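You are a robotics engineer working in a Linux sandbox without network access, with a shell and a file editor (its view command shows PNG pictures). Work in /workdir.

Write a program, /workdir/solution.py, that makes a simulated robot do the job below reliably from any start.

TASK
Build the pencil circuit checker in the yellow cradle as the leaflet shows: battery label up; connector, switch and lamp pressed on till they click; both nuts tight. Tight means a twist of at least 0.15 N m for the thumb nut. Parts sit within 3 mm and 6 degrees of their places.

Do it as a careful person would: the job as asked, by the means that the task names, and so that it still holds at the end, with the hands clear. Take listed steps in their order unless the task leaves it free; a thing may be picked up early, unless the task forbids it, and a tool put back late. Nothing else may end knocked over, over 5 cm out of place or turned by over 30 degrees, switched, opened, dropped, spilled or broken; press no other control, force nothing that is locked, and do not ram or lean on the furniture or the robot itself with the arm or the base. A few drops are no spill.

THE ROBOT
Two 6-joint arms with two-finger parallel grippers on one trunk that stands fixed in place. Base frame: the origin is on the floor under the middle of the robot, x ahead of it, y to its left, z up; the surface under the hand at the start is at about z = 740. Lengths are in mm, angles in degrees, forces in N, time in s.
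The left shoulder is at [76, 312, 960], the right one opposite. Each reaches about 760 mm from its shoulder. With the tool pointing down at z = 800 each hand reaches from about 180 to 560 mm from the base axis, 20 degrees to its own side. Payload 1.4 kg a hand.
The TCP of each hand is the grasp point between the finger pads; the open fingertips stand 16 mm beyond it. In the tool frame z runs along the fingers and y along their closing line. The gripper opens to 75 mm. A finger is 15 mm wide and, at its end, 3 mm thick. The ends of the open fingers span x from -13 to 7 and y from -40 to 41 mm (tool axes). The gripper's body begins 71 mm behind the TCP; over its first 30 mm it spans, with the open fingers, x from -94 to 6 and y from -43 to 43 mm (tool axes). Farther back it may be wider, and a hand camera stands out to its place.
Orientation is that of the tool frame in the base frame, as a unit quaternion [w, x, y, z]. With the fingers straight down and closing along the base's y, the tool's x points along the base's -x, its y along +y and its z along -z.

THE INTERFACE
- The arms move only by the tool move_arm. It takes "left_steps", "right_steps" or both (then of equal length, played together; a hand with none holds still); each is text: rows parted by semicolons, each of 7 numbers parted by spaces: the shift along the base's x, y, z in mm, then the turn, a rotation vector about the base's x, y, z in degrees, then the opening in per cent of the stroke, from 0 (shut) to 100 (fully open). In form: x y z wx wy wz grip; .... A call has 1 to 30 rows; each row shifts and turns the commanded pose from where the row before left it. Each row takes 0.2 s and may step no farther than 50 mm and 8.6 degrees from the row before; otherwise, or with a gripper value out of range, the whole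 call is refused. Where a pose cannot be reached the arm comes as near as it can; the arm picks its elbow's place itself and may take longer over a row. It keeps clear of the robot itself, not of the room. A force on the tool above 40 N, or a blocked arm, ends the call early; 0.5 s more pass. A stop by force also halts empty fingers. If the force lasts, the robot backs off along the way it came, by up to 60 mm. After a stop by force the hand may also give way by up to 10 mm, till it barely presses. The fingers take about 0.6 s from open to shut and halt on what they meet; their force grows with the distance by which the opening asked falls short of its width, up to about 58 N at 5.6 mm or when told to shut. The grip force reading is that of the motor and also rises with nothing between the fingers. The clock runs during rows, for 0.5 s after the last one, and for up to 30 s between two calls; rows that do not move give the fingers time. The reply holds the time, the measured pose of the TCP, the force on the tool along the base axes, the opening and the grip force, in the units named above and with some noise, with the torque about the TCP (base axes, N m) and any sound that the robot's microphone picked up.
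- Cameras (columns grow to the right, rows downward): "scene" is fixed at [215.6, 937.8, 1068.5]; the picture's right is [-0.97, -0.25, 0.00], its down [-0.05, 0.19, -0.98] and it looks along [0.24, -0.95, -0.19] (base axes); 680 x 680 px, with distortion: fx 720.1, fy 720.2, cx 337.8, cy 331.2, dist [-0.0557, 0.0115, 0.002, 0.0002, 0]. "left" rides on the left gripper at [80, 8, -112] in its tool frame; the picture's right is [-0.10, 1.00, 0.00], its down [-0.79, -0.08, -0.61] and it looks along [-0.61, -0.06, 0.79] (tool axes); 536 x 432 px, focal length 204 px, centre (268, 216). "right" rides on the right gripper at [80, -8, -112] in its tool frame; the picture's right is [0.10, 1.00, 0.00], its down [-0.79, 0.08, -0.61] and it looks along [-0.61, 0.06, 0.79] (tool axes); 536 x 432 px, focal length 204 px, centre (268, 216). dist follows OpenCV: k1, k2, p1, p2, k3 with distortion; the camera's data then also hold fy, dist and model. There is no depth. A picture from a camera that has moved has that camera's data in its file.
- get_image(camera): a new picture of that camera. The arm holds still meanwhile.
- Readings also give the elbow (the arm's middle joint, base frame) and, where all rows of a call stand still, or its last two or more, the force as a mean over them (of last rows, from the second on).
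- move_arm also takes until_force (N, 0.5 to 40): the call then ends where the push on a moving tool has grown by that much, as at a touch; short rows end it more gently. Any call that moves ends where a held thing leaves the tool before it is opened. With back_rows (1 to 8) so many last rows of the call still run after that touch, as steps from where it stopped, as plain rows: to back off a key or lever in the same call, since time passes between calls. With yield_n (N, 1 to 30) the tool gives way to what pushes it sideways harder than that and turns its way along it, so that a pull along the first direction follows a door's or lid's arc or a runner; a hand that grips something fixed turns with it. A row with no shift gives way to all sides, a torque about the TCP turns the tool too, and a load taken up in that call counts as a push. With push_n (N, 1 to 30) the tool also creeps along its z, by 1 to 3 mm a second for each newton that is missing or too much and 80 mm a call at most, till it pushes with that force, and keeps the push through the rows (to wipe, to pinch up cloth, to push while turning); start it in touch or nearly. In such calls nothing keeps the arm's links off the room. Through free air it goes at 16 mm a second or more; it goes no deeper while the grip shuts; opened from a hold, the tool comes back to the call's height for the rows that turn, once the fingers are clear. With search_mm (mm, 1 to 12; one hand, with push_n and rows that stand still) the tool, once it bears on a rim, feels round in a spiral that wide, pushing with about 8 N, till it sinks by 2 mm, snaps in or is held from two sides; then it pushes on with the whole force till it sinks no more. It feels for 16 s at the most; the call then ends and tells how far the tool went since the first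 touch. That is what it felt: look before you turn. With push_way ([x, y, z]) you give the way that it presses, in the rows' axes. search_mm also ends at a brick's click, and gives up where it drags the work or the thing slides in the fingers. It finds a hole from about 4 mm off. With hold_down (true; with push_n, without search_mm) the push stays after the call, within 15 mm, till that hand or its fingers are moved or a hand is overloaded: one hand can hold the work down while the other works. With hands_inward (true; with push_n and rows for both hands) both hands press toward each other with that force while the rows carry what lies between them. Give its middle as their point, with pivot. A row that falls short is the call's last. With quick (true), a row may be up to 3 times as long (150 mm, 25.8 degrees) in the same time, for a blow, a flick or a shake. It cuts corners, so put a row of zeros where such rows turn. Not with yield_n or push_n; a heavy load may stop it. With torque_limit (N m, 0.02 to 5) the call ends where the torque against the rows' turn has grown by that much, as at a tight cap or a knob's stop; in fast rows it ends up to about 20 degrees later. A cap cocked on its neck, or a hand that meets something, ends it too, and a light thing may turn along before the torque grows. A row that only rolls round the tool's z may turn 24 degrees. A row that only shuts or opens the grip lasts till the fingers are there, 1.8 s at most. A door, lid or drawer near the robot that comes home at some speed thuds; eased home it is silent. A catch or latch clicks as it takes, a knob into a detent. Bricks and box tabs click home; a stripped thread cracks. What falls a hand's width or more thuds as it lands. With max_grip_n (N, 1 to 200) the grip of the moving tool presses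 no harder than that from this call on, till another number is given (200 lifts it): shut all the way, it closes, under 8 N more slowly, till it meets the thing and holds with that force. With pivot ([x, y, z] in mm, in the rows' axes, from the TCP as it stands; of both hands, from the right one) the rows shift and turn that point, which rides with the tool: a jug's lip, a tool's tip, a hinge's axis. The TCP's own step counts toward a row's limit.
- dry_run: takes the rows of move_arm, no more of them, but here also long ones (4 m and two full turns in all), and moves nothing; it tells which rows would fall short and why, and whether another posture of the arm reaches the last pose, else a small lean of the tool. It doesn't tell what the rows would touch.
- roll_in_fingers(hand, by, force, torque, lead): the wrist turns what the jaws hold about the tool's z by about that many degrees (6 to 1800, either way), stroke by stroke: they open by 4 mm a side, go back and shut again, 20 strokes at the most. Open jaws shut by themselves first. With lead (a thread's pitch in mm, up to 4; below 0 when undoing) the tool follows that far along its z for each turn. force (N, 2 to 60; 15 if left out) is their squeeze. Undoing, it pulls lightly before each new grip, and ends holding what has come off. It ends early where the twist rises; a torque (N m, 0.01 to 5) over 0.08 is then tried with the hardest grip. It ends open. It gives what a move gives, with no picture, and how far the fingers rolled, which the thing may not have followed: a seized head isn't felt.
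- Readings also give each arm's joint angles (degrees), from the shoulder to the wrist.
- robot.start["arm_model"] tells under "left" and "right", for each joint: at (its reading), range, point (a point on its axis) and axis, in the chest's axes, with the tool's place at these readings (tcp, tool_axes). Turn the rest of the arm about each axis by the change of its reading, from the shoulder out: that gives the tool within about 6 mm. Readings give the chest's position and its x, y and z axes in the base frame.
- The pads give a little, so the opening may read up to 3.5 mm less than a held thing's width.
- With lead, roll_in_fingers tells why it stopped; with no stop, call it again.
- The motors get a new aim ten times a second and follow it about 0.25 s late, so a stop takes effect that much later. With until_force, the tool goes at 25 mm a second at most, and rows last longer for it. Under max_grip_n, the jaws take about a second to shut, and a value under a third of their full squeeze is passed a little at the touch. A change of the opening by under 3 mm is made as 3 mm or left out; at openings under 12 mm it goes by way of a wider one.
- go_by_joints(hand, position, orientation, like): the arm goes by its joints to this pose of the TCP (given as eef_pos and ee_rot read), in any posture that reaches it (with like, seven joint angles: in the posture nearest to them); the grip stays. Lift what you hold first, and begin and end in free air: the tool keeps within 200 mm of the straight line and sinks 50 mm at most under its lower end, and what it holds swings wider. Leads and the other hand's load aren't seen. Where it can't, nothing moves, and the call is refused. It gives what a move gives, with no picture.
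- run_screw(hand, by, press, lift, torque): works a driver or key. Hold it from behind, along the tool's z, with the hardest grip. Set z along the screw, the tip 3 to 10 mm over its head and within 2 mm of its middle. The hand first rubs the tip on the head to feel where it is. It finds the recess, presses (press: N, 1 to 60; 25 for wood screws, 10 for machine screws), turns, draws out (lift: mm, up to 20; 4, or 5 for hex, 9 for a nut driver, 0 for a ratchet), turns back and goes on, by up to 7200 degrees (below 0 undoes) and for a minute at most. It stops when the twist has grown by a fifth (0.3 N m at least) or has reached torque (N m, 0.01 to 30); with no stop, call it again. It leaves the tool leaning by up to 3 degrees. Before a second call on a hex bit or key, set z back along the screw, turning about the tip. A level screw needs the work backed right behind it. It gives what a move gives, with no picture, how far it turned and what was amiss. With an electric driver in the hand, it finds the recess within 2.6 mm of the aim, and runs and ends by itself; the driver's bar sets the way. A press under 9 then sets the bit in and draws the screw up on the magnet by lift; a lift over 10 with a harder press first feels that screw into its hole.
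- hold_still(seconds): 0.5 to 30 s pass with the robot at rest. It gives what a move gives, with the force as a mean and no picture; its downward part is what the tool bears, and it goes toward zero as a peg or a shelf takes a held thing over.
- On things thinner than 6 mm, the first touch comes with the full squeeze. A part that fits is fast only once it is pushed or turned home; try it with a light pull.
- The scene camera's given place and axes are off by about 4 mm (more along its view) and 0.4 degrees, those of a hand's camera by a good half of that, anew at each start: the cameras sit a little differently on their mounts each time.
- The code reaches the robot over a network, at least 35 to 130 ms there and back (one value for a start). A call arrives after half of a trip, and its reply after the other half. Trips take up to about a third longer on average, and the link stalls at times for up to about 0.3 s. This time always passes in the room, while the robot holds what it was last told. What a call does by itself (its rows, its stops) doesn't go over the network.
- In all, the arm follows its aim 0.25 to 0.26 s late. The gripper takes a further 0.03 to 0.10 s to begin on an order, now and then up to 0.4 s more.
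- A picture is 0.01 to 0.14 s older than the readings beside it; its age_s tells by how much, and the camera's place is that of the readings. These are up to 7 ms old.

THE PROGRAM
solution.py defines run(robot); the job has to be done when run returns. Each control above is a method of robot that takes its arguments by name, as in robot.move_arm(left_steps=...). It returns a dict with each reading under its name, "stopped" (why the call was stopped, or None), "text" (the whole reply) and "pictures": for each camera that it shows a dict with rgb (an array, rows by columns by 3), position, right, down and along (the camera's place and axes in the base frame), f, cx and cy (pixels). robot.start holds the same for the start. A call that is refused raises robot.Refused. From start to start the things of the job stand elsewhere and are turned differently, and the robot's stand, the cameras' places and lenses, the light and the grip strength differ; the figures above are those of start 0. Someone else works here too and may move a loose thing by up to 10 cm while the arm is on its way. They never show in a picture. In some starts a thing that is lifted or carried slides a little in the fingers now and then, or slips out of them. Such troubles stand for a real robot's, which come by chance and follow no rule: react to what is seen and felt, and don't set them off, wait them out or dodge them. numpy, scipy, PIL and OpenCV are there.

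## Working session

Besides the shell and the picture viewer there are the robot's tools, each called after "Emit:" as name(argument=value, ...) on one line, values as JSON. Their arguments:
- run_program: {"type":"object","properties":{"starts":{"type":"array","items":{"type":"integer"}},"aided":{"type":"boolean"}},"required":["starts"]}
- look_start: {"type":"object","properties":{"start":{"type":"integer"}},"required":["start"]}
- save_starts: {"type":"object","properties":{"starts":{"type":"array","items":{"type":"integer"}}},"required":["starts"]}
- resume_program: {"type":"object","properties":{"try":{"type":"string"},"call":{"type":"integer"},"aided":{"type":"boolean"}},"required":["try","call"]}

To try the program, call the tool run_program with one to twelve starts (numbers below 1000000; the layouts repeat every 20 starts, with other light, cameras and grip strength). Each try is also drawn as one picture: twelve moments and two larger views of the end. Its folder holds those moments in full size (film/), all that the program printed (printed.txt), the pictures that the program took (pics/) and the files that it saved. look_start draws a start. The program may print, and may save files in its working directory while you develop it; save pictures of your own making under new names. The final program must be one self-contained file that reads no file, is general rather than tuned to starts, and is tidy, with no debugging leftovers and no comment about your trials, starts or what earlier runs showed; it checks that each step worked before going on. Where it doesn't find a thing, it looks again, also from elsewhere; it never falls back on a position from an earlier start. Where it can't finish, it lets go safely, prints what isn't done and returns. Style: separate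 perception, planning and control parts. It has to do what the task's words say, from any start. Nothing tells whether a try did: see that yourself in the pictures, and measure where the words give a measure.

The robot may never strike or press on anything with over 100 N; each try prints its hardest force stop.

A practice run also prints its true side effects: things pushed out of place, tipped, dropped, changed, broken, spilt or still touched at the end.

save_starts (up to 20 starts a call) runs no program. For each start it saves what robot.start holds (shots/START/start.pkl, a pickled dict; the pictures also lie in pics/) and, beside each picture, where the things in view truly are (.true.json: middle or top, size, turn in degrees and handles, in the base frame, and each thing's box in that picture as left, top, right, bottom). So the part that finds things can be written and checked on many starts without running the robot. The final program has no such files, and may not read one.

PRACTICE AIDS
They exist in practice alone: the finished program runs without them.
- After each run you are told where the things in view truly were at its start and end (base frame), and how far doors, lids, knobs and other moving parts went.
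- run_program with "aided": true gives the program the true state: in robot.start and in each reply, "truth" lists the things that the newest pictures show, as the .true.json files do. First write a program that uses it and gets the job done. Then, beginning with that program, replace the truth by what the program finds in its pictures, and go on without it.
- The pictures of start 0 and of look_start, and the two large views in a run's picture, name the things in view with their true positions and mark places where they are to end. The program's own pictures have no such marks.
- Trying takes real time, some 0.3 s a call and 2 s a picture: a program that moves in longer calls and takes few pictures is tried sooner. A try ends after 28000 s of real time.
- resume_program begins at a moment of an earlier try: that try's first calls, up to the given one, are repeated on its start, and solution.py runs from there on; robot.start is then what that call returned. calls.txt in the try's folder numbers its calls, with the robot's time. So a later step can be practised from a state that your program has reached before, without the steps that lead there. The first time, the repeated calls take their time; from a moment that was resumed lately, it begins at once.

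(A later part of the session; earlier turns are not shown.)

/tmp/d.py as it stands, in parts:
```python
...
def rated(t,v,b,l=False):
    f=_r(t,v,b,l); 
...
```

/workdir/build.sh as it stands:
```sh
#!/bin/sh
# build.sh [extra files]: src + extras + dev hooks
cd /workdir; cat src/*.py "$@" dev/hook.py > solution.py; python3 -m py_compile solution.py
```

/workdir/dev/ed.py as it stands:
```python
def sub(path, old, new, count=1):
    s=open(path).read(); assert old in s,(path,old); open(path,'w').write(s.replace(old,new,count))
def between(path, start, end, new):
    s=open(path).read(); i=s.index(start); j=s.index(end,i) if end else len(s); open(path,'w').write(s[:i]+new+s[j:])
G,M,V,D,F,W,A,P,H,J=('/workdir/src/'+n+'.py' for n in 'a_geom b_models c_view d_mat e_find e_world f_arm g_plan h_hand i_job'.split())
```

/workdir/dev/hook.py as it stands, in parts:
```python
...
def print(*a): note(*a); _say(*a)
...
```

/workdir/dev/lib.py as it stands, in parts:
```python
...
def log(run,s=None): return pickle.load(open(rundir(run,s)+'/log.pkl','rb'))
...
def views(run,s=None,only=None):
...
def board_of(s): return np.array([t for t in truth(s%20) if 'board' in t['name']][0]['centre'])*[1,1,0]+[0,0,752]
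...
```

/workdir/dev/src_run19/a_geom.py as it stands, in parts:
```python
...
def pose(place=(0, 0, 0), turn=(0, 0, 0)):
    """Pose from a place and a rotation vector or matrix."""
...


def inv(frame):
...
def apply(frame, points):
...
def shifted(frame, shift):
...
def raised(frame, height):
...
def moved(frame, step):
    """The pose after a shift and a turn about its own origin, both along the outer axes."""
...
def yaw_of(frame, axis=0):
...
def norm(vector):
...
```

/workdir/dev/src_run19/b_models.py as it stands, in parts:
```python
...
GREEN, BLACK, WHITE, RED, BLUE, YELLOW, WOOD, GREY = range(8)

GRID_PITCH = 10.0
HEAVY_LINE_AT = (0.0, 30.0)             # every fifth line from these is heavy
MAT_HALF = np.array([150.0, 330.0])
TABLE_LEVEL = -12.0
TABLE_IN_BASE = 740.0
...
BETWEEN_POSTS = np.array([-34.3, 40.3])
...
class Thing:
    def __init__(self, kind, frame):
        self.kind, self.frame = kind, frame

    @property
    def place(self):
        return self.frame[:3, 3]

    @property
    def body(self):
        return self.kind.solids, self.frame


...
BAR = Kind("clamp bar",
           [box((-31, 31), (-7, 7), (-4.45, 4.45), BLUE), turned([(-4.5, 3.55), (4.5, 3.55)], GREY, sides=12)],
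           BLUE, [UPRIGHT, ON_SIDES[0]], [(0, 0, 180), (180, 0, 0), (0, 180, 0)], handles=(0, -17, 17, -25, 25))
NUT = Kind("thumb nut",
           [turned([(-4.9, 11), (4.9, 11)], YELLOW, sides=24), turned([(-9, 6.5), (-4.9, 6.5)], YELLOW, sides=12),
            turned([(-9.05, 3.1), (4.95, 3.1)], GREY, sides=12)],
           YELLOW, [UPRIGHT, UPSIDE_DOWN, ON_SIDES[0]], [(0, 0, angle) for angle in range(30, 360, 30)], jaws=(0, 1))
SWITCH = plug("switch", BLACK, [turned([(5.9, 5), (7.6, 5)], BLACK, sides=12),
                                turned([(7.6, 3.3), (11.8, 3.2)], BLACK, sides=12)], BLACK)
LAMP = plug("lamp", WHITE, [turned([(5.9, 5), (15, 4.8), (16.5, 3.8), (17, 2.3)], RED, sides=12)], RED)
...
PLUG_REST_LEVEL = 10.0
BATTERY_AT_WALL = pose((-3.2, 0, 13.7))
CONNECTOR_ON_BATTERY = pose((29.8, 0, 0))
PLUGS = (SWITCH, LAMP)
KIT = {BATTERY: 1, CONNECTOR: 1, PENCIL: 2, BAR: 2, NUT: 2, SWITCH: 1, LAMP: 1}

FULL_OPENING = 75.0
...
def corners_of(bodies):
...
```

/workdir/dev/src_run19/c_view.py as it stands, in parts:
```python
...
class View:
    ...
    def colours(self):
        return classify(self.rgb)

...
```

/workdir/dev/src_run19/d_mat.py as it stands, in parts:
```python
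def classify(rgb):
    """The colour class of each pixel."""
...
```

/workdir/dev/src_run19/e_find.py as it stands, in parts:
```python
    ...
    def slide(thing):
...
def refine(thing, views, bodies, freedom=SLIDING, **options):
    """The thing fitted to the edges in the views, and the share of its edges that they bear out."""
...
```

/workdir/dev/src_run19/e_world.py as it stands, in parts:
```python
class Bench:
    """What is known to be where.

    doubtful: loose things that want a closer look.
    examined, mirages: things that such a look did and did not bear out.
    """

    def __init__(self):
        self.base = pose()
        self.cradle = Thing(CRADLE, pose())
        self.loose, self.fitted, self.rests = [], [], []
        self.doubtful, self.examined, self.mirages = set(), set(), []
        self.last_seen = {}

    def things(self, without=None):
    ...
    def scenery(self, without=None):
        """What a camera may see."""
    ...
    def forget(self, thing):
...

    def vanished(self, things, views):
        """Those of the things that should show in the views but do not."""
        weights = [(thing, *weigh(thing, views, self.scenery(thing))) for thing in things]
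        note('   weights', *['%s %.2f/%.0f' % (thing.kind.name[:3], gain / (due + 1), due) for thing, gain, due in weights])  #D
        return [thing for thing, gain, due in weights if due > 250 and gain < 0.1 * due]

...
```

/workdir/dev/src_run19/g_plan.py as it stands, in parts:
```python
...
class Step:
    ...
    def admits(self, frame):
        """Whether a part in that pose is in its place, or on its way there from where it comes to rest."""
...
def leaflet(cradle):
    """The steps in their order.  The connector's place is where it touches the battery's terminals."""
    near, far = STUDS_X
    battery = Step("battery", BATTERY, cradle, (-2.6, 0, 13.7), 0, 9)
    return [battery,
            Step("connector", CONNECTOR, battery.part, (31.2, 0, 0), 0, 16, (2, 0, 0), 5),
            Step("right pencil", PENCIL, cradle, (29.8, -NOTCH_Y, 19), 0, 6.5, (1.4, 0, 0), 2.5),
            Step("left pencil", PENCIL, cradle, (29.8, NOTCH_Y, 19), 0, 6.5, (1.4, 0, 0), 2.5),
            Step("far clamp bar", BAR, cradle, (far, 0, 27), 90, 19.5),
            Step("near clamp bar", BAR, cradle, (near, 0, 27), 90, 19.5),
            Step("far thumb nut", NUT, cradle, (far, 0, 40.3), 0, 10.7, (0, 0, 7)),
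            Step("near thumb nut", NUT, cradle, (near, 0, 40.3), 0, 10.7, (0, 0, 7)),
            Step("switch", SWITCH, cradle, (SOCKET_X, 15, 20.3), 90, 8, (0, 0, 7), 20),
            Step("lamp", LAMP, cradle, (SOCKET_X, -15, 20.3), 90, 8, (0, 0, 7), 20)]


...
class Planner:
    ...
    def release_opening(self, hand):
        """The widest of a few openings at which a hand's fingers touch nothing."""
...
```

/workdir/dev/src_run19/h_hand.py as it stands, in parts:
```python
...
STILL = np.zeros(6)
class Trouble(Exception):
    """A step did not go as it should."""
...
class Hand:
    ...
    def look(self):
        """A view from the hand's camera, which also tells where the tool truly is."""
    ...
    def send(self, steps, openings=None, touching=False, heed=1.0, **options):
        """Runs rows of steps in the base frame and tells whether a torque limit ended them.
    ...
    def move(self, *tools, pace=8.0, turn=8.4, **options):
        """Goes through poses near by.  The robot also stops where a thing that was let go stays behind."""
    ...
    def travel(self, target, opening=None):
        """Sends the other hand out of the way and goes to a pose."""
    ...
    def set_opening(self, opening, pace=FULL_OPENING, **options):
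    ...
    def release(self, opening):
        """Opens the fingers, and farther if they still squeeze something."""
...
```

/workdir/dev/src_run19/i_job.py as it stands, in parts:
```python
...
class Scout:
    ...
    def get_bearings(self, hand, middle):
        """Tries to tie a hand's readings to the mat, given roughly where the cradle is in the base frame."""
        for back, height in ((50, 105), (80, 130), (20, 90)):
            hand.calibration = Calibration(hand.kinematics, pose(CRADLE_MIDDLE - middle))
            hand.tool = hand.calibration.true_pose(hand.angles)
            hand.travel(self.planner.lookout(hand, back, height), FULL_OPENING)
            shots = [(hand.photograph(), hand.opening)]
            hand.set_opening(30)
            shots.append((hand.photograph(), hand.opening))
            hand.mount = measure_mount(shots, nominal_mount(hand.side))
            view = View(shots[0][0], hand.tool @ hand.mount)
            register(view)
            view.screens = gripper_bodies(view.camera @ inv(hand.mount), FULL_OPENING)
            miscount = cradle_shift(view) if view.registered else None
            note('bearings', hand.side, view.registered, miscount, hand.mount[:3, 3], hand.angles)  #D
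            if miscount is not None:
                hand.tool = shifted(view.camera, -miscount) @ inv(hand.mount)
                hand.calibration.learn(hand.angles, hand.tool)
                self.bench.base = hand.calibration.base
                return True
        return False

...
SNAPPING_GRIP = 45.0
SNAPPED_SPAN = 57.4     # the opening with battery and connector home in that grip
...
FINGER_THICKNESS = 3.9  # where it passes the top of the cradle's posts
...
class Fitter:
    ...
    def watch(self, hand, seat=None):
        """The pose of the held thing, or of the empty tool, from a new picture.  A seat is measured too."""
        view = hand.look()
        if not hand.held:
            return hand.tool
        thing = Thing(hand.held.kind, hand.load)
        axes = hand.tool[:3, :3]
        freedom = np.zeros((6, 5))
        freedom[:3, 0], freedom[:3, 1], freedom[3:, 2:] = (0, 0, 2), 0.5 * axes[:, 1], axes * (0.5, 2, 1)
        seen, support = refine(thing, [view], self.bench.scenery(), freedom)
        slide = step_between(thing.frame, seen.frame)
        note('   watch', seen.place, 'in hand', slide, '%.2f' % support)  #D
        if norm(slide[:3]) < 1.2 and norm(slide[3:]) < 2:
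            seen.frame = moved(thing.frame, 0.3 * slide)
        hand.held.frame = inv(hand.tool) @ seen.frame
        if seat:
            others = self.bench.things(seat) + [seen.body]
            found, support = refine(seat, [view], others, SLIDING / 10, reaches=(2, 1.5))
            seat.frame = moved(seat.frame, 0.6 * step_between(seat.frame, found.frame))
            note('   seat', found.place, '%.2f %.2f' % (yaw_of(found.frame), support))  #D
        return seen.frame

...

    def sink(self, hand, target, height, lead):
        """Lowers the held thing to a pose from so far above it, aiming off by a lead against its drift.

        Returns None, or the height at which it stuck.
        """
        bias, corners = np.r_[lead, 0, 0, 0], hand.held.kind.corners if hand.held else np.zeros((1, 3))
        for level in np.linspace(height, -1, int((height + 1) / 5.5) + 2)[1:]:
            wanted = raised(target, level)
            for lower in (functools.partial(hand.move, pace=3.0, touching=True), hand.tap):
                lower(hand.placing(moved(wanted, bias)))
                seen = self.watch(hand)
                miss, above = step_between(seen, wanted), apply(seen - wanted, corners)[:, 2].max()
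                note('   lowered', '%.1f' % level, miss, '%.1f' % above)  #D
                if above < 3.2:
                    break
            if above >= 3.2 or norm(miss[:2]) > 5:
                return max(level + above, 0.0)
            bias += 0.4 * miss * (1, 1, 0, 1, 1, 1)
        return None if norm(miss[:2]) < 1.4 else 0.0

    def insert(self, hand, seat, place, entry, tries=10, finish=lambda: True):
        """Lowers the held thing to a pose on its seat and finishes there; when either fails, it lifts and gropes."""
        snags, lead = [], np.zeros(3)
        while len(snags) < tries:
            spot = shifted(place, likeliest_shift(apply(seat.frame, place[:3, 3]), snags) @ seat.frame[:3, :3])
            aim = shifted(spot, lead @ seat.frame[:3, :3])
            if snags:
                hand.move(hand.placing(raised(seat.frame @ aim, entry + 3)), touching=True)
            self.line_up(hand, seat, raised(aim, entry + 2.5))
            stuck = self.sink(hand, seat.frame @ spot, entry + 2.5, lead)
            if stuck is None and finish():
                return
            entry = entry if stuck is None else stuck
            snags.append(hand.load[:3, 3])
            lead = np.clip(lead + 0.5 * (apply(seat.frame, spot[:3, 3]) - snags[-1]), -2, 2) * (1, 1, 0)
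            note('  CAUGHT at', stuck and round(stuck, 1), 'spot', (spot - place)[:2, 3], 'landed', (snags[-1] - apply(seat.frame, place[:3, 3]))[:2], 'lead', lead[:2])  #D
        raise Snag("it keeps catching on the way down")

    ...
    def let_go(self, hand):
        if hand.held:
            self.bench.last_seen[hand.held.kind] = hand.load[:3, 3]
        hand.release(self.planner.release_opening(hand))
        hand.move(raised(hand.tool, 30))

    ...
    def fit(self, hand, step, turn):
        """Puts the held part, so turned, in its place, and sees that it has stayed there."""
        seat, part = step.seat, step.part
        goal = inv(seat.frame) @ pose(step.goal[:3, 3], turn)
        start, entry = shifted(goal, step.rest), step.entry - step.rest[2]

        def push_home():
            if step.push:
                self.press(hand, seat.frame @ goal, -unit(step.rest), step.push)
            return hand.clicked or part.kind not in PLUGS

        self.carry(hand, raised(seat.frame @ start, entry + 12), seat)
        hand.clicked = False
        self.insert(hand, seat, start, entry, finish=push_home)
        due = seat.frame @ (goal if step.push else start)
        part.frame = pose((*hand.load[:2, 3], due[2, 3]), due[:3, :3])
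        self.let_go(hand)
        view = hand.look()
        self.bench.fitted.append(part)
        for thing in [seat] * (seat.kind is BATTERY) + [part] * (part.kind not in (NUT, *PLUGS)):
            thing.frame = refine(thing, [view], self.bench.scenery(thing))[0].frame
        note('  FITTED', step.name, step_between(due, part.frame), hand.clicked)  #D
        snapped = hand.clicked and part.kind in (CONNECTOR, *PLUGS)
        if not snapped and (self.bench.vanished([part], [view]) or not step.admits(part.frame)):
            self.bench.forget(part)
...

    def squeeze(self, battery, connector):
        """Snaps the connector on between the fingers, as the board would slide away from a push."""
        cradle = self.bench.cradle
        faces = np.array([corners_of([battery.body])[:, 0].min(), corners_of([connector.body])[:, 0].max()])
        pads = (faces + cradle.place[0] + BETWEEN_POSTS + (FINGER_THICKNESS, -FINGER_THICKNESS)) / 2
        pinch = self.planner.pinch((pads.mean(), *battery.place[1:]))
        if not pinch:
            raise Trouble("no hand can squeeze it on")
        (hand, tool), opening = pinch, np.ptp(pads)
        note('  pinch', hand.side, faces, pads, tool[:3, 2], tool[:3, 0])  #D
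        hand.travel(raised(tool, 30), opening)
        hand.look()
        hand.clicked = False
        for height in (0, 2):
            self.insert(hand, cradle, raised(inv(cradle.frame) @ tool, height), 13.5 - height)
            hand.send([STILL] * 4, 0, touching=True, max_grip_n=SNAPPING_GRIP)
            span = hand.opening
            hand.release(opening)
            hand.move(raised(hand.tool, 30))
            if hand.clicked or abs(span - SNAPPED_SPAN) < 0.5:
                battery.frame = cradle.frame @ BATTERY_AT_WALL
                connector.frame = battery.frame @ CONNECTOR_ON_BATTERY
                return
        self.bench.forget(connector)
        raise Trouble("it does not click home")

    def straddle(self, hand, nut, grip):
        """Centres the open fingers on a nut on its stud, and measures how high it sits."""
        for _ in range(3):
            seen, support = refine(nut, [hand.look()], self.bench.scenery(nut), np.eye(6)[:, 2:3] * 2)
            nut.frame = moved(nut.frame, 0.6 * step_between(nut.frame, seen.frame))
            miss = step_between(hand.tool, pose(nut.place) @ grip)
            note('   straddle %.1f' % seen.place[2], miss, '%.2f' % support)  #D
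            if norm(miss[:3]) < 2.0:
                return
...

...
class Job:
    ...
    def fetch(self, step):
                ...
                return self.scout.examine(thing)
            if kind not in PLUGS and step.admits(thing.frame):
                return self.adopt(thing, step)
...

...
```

```bash
cd /workdir; export OMP_NUM_THREADS=1; cat > /tmp/e3.py <<'E'
exec(open('/workdir/dev/ed.py').read())
# colour balance
sub(V,"        return classify(self.rgb)","        return classify(balanced(self.rgb))")
s=open(V).read().rstrip('\n')+'''


def balanced(rgb):
    """The picture without the colour cast and the exposure that the mat shows."""
    mat = rgb[::2, ::2][classify(rgb[::2, ::2]) == GREEN]
    if len(mat) < 500:
        return rgb
    gains = np.median(mat, 0) / MAT_COLOUR
    return rgb / np.float32(gains[1] * (gains / gains[1]) ** (0.6, 0, 0.8))

'''
open(V,'w').write(s)
sub(M,"GRID_PITCH = 10.0\n","MAT_COLOUR = (46.4, 110.0, 90.8)\nGRID_PITCH = 10.0\n")
# level stand
sub(A,"    @property\n    def tip(self):",'''    @property
    def stand(self):
        """The base frame without its tilt and height, which partly make up for other errors."""
        x, y, _ = apply(self.base, (0, 0, TABLE_IN_BASE))
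        return pose((x, y, TABLE_LEVEL - TABLE_IN_BASE), (0, 0, yaw_of(self.base)))

    @property
    def tip(self):''')
sub(J,"self.bench.base = hand.calibration.base","self.bench.base = hand.calibration.stand",2)
# letting go
sub(J,"        hand.release(self.planner.release_opening(hand))\n        hand.move(raised(hand.tool, 30))",
      "        hand.release(self.planner.release_opening(hand) if hand.gripping else hand.asked_opening)\n        hand.move(raised(hand.tool, 30))")
# sink
sub(M,"PLUGS = (SWITCH, LAMP)\n","ON_STUDS = (BAR, NUT)\nPLUGS = (SWITCH, LAMP)\n")
between(J,"    def sink(self","        bias, corners =",'''    def sink(self, hand, target, height, lead, lag):
        """Lowers the held thing to a pose from so far above it, aiming off by a lead against its drift.

        Returns None, or the height at which it stuck, having stayed behind by more than the lag.
        """
''')
sub(J,"                if above < 3.2:\n                    break\n            if above >= 3.2 or","                if above < lag:\n                    break\n            if above >= lag or")
sub(J,"        return None if norm(miss[:2]) < 1.4 else 0.0","        return None if norm(miss[:2]) < 1.4 or (hand.held and hand.held.kind in ON_STUDS) else 0.0")
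sub(J,"entry + 2.5, lead)","entry + 2.5, lead, min(3.2 + 0.2 * len(snags), 4.4))")
sub(J,"        self.insert(hand, seat, start, entry, finish=push_home)\n",'''        try:
            self.insert(hand, seat, start, entry, finish=push_home)
        except Trouble:
            if not (hand.gripping and step.admits(hand.load) and (hand.clicked or part.kind is NUT)):
                raise       # unless the part has taken hold, and would lift the cradle with it
''')
sub(J,'''        if norm(slide[:3]) < 1.2 and norm(slide[3:]) < 2:
            seen.frame = moved(thing.frame, 0.3 * slide)
''','''        if slide[2] > -1.2 and norm(slide[:3]) < 2.5 and norm(slide[3:]) < 2:
            seen.frame = moved(thing.frame, slide * (0.3, 0.3, 0.15, 0.3, 0.3, 0.3))
''')
# connector
sub(M,"BATTERY_AT_WALL = pose((-3.2, 0, 13.7))\nCONNECTOR_ON_BATTERY = pose((29.8, 0, 0))","BATTERY_AT_WALL = pose((-3.4, 0, 13.7))\nCONNECTOR_ON_BATTERY = pose((31.4, 0, 0))\nCONNECTOR_AT_BATTERY = pose((33.3, 0, -1))")
sub(P,"(31.2, 0, 0), 0, 16, (2, 0, 0), 5)","(32.2, 0, 0.4), 0, 16, (2.8, 0, 0), 5)")
between(J,"    def squeeze(self","    def straddle(self",'''    def squeeze(self, battery, connector):
        """Snaps the connector on between the fingers, as the board would slide away from a push."""
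        cradle = self.bench.cradle
        battery.frame = cradle.frame @ BATTERY_AT_WALL
        connector.frame = battery.frame @ CONNECTOR_AT_BATTERY
        posts = cradle.place[0] + BETWEEN_POSTS + (FINGER_THICKNESS, -FINGER_THICKNESS)
        pinch = self.planner.pinch((posts.mean(), *battery.place[1:]))
        if not pinch:
            raise Trouble("no hand can squeeze it on")
        hand, tool = pinch
        hand.travel(raised(tool, 32), FULL_OPENING)
        view = hand.look()
        for thing in (battery, connector) * 2:
            thing.frame = refine(thing, [view], self.bench.scenery(thing))[0].frame
        pads = (posts + (corners_of([battery.body])[:, 0].min(), corners_of([connector.body])[:, 0].max())) / 2
        tool, opening = shifted(tool, (pads.mean() - posts.mean(), 0, 0)), min(np.ptp(pads), np.ptp(posts) - 1.5)
        note('  pinch', hand.side, battery.place, connector.place, pads, tool[:3, 2], tool[:3, 0])  #D
        hand.set_opening(opening)
        hand.clicked = False
        for height in (0, 2):
            with contextlib.suppress(Snag):
                self.insert(hand, cradle, raised(inv(cradle.frame) @ tool, height), 13.5 - height, tries=4)
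                hand.send([STILL] * 4, 0, touching=True, max_grip_n=SNAPPING_GRIP)
            span = hand.opening
            hand.release(opening)
            hand.move(raised(hand.tool, 30))
            if hand.clicked or abs(span - SNAPPED_SPAN) < 0.5:
                battery.frame = cradle.frame @ BATTERY_AT_WALL
                connector.frame = battery.frame @ CONNECTOR_ON_BATTERY
                return
        self.bench.reject(connector)
        raise Trouble("it does not click home")

''')
sub(W,"    examined, mirages: things that such a look did and did not bear out.","    examined, mirages: things that such a look did and did not bear out.\n    misfit: a part that lies in its place but has to be put there anew.")
sub(W,"        self.last_seen = {}\n","        self.last_seen, self.misfit = {}, None\n")
sub(W,"    def vanished(self",'''    def reject(self, part):
        self.forget(part)
        self.misfit = Thing(part.kind, part.frame)
        self.loose.append(self.misfit)

    def vanished(self''')
sub(J,"if kind not in PLUGS and step.admits(thing.frame):","if kind not in PLUGS and thing is not self.bench.misfit and step.admits(thing.frame):")
E
python3 /tmp/e3.py; ./build.sh; cat > dev/t17.py <<'E'
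# edge support of fitted parts, present (last view) and absent (survey views of the empty cradle)
exec(open('/workdir/dev/lib.py').read())
note=lambda *a:None
R=collections.defaultdict(list)
for s in (128,134,142,149,150,156,157,158,159):
    ns=[e['n'] for e in log(19,s) if e['kind']=='view' and (s!=142 or e['n']<=667)]
    B=Bench(); B.base=pose(-board_of(s)); steps=leaflet(B.cradle)
    for st in steps: st.part.frame=st.goal
    steps[0].part.frame=BATTERY_AT_WALL; steps[1].part.frame=BATTERY_AT_WALL@CONNECTOR_ON_BATTERY
    vs=views(19,s,only=(ns[0],ns[-1]))
    for st in steps:
        B.fitted=[]; a=rated(st.part,[vs[ns[0]]],B.scenery()); B.fitted=[x.part for x in steps]; p=rated(st.part,[vs[ns[-1]]],B.scenery(st.part))
        R[st.name].append((a.support,p.support,a.colouring,p.colouring))
for k,r in R.items(): r=np.array(r); print(k,'absent max',r[:,[0,2]].max(0),'present min',r[:,[1,3]].min(0))
E
python3 dev/t17.py
```

```text
battery absent max [ 0.27 -1.29] present min [0.44 0.54]
connector absent max [ 0.32 -0.81] present min [0.5  0.54]
right pencil absent max [ 0.32 -1.17] present min [0.46 1.05]
left pencil absent max [ 0.34 -0.59] present min [0.4  0.66]
far clamp bar absent max [ 0.5  -0.38] present min [0.38 0.63]
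near clamp bar absent max [ 0.27 -0.98] present min [0.55 0.89]
far thumb nut absent max [ 0.36 -0.29] present min [0.5  0.98]
near thumb nut absent max [ 0.3  -0.48] present min [0.36 1.  ]
switch absent max [ 0.21 -0.03] present min [0.25 0.31]
lamp absent max [ 0.27 -0.52] present min [0.44 0.81]
```

```bash
cd /workdir; ./build.sh; rm -rf dev/src_run20; cp -r src dev/src_run20
```

```text
(no output)
```

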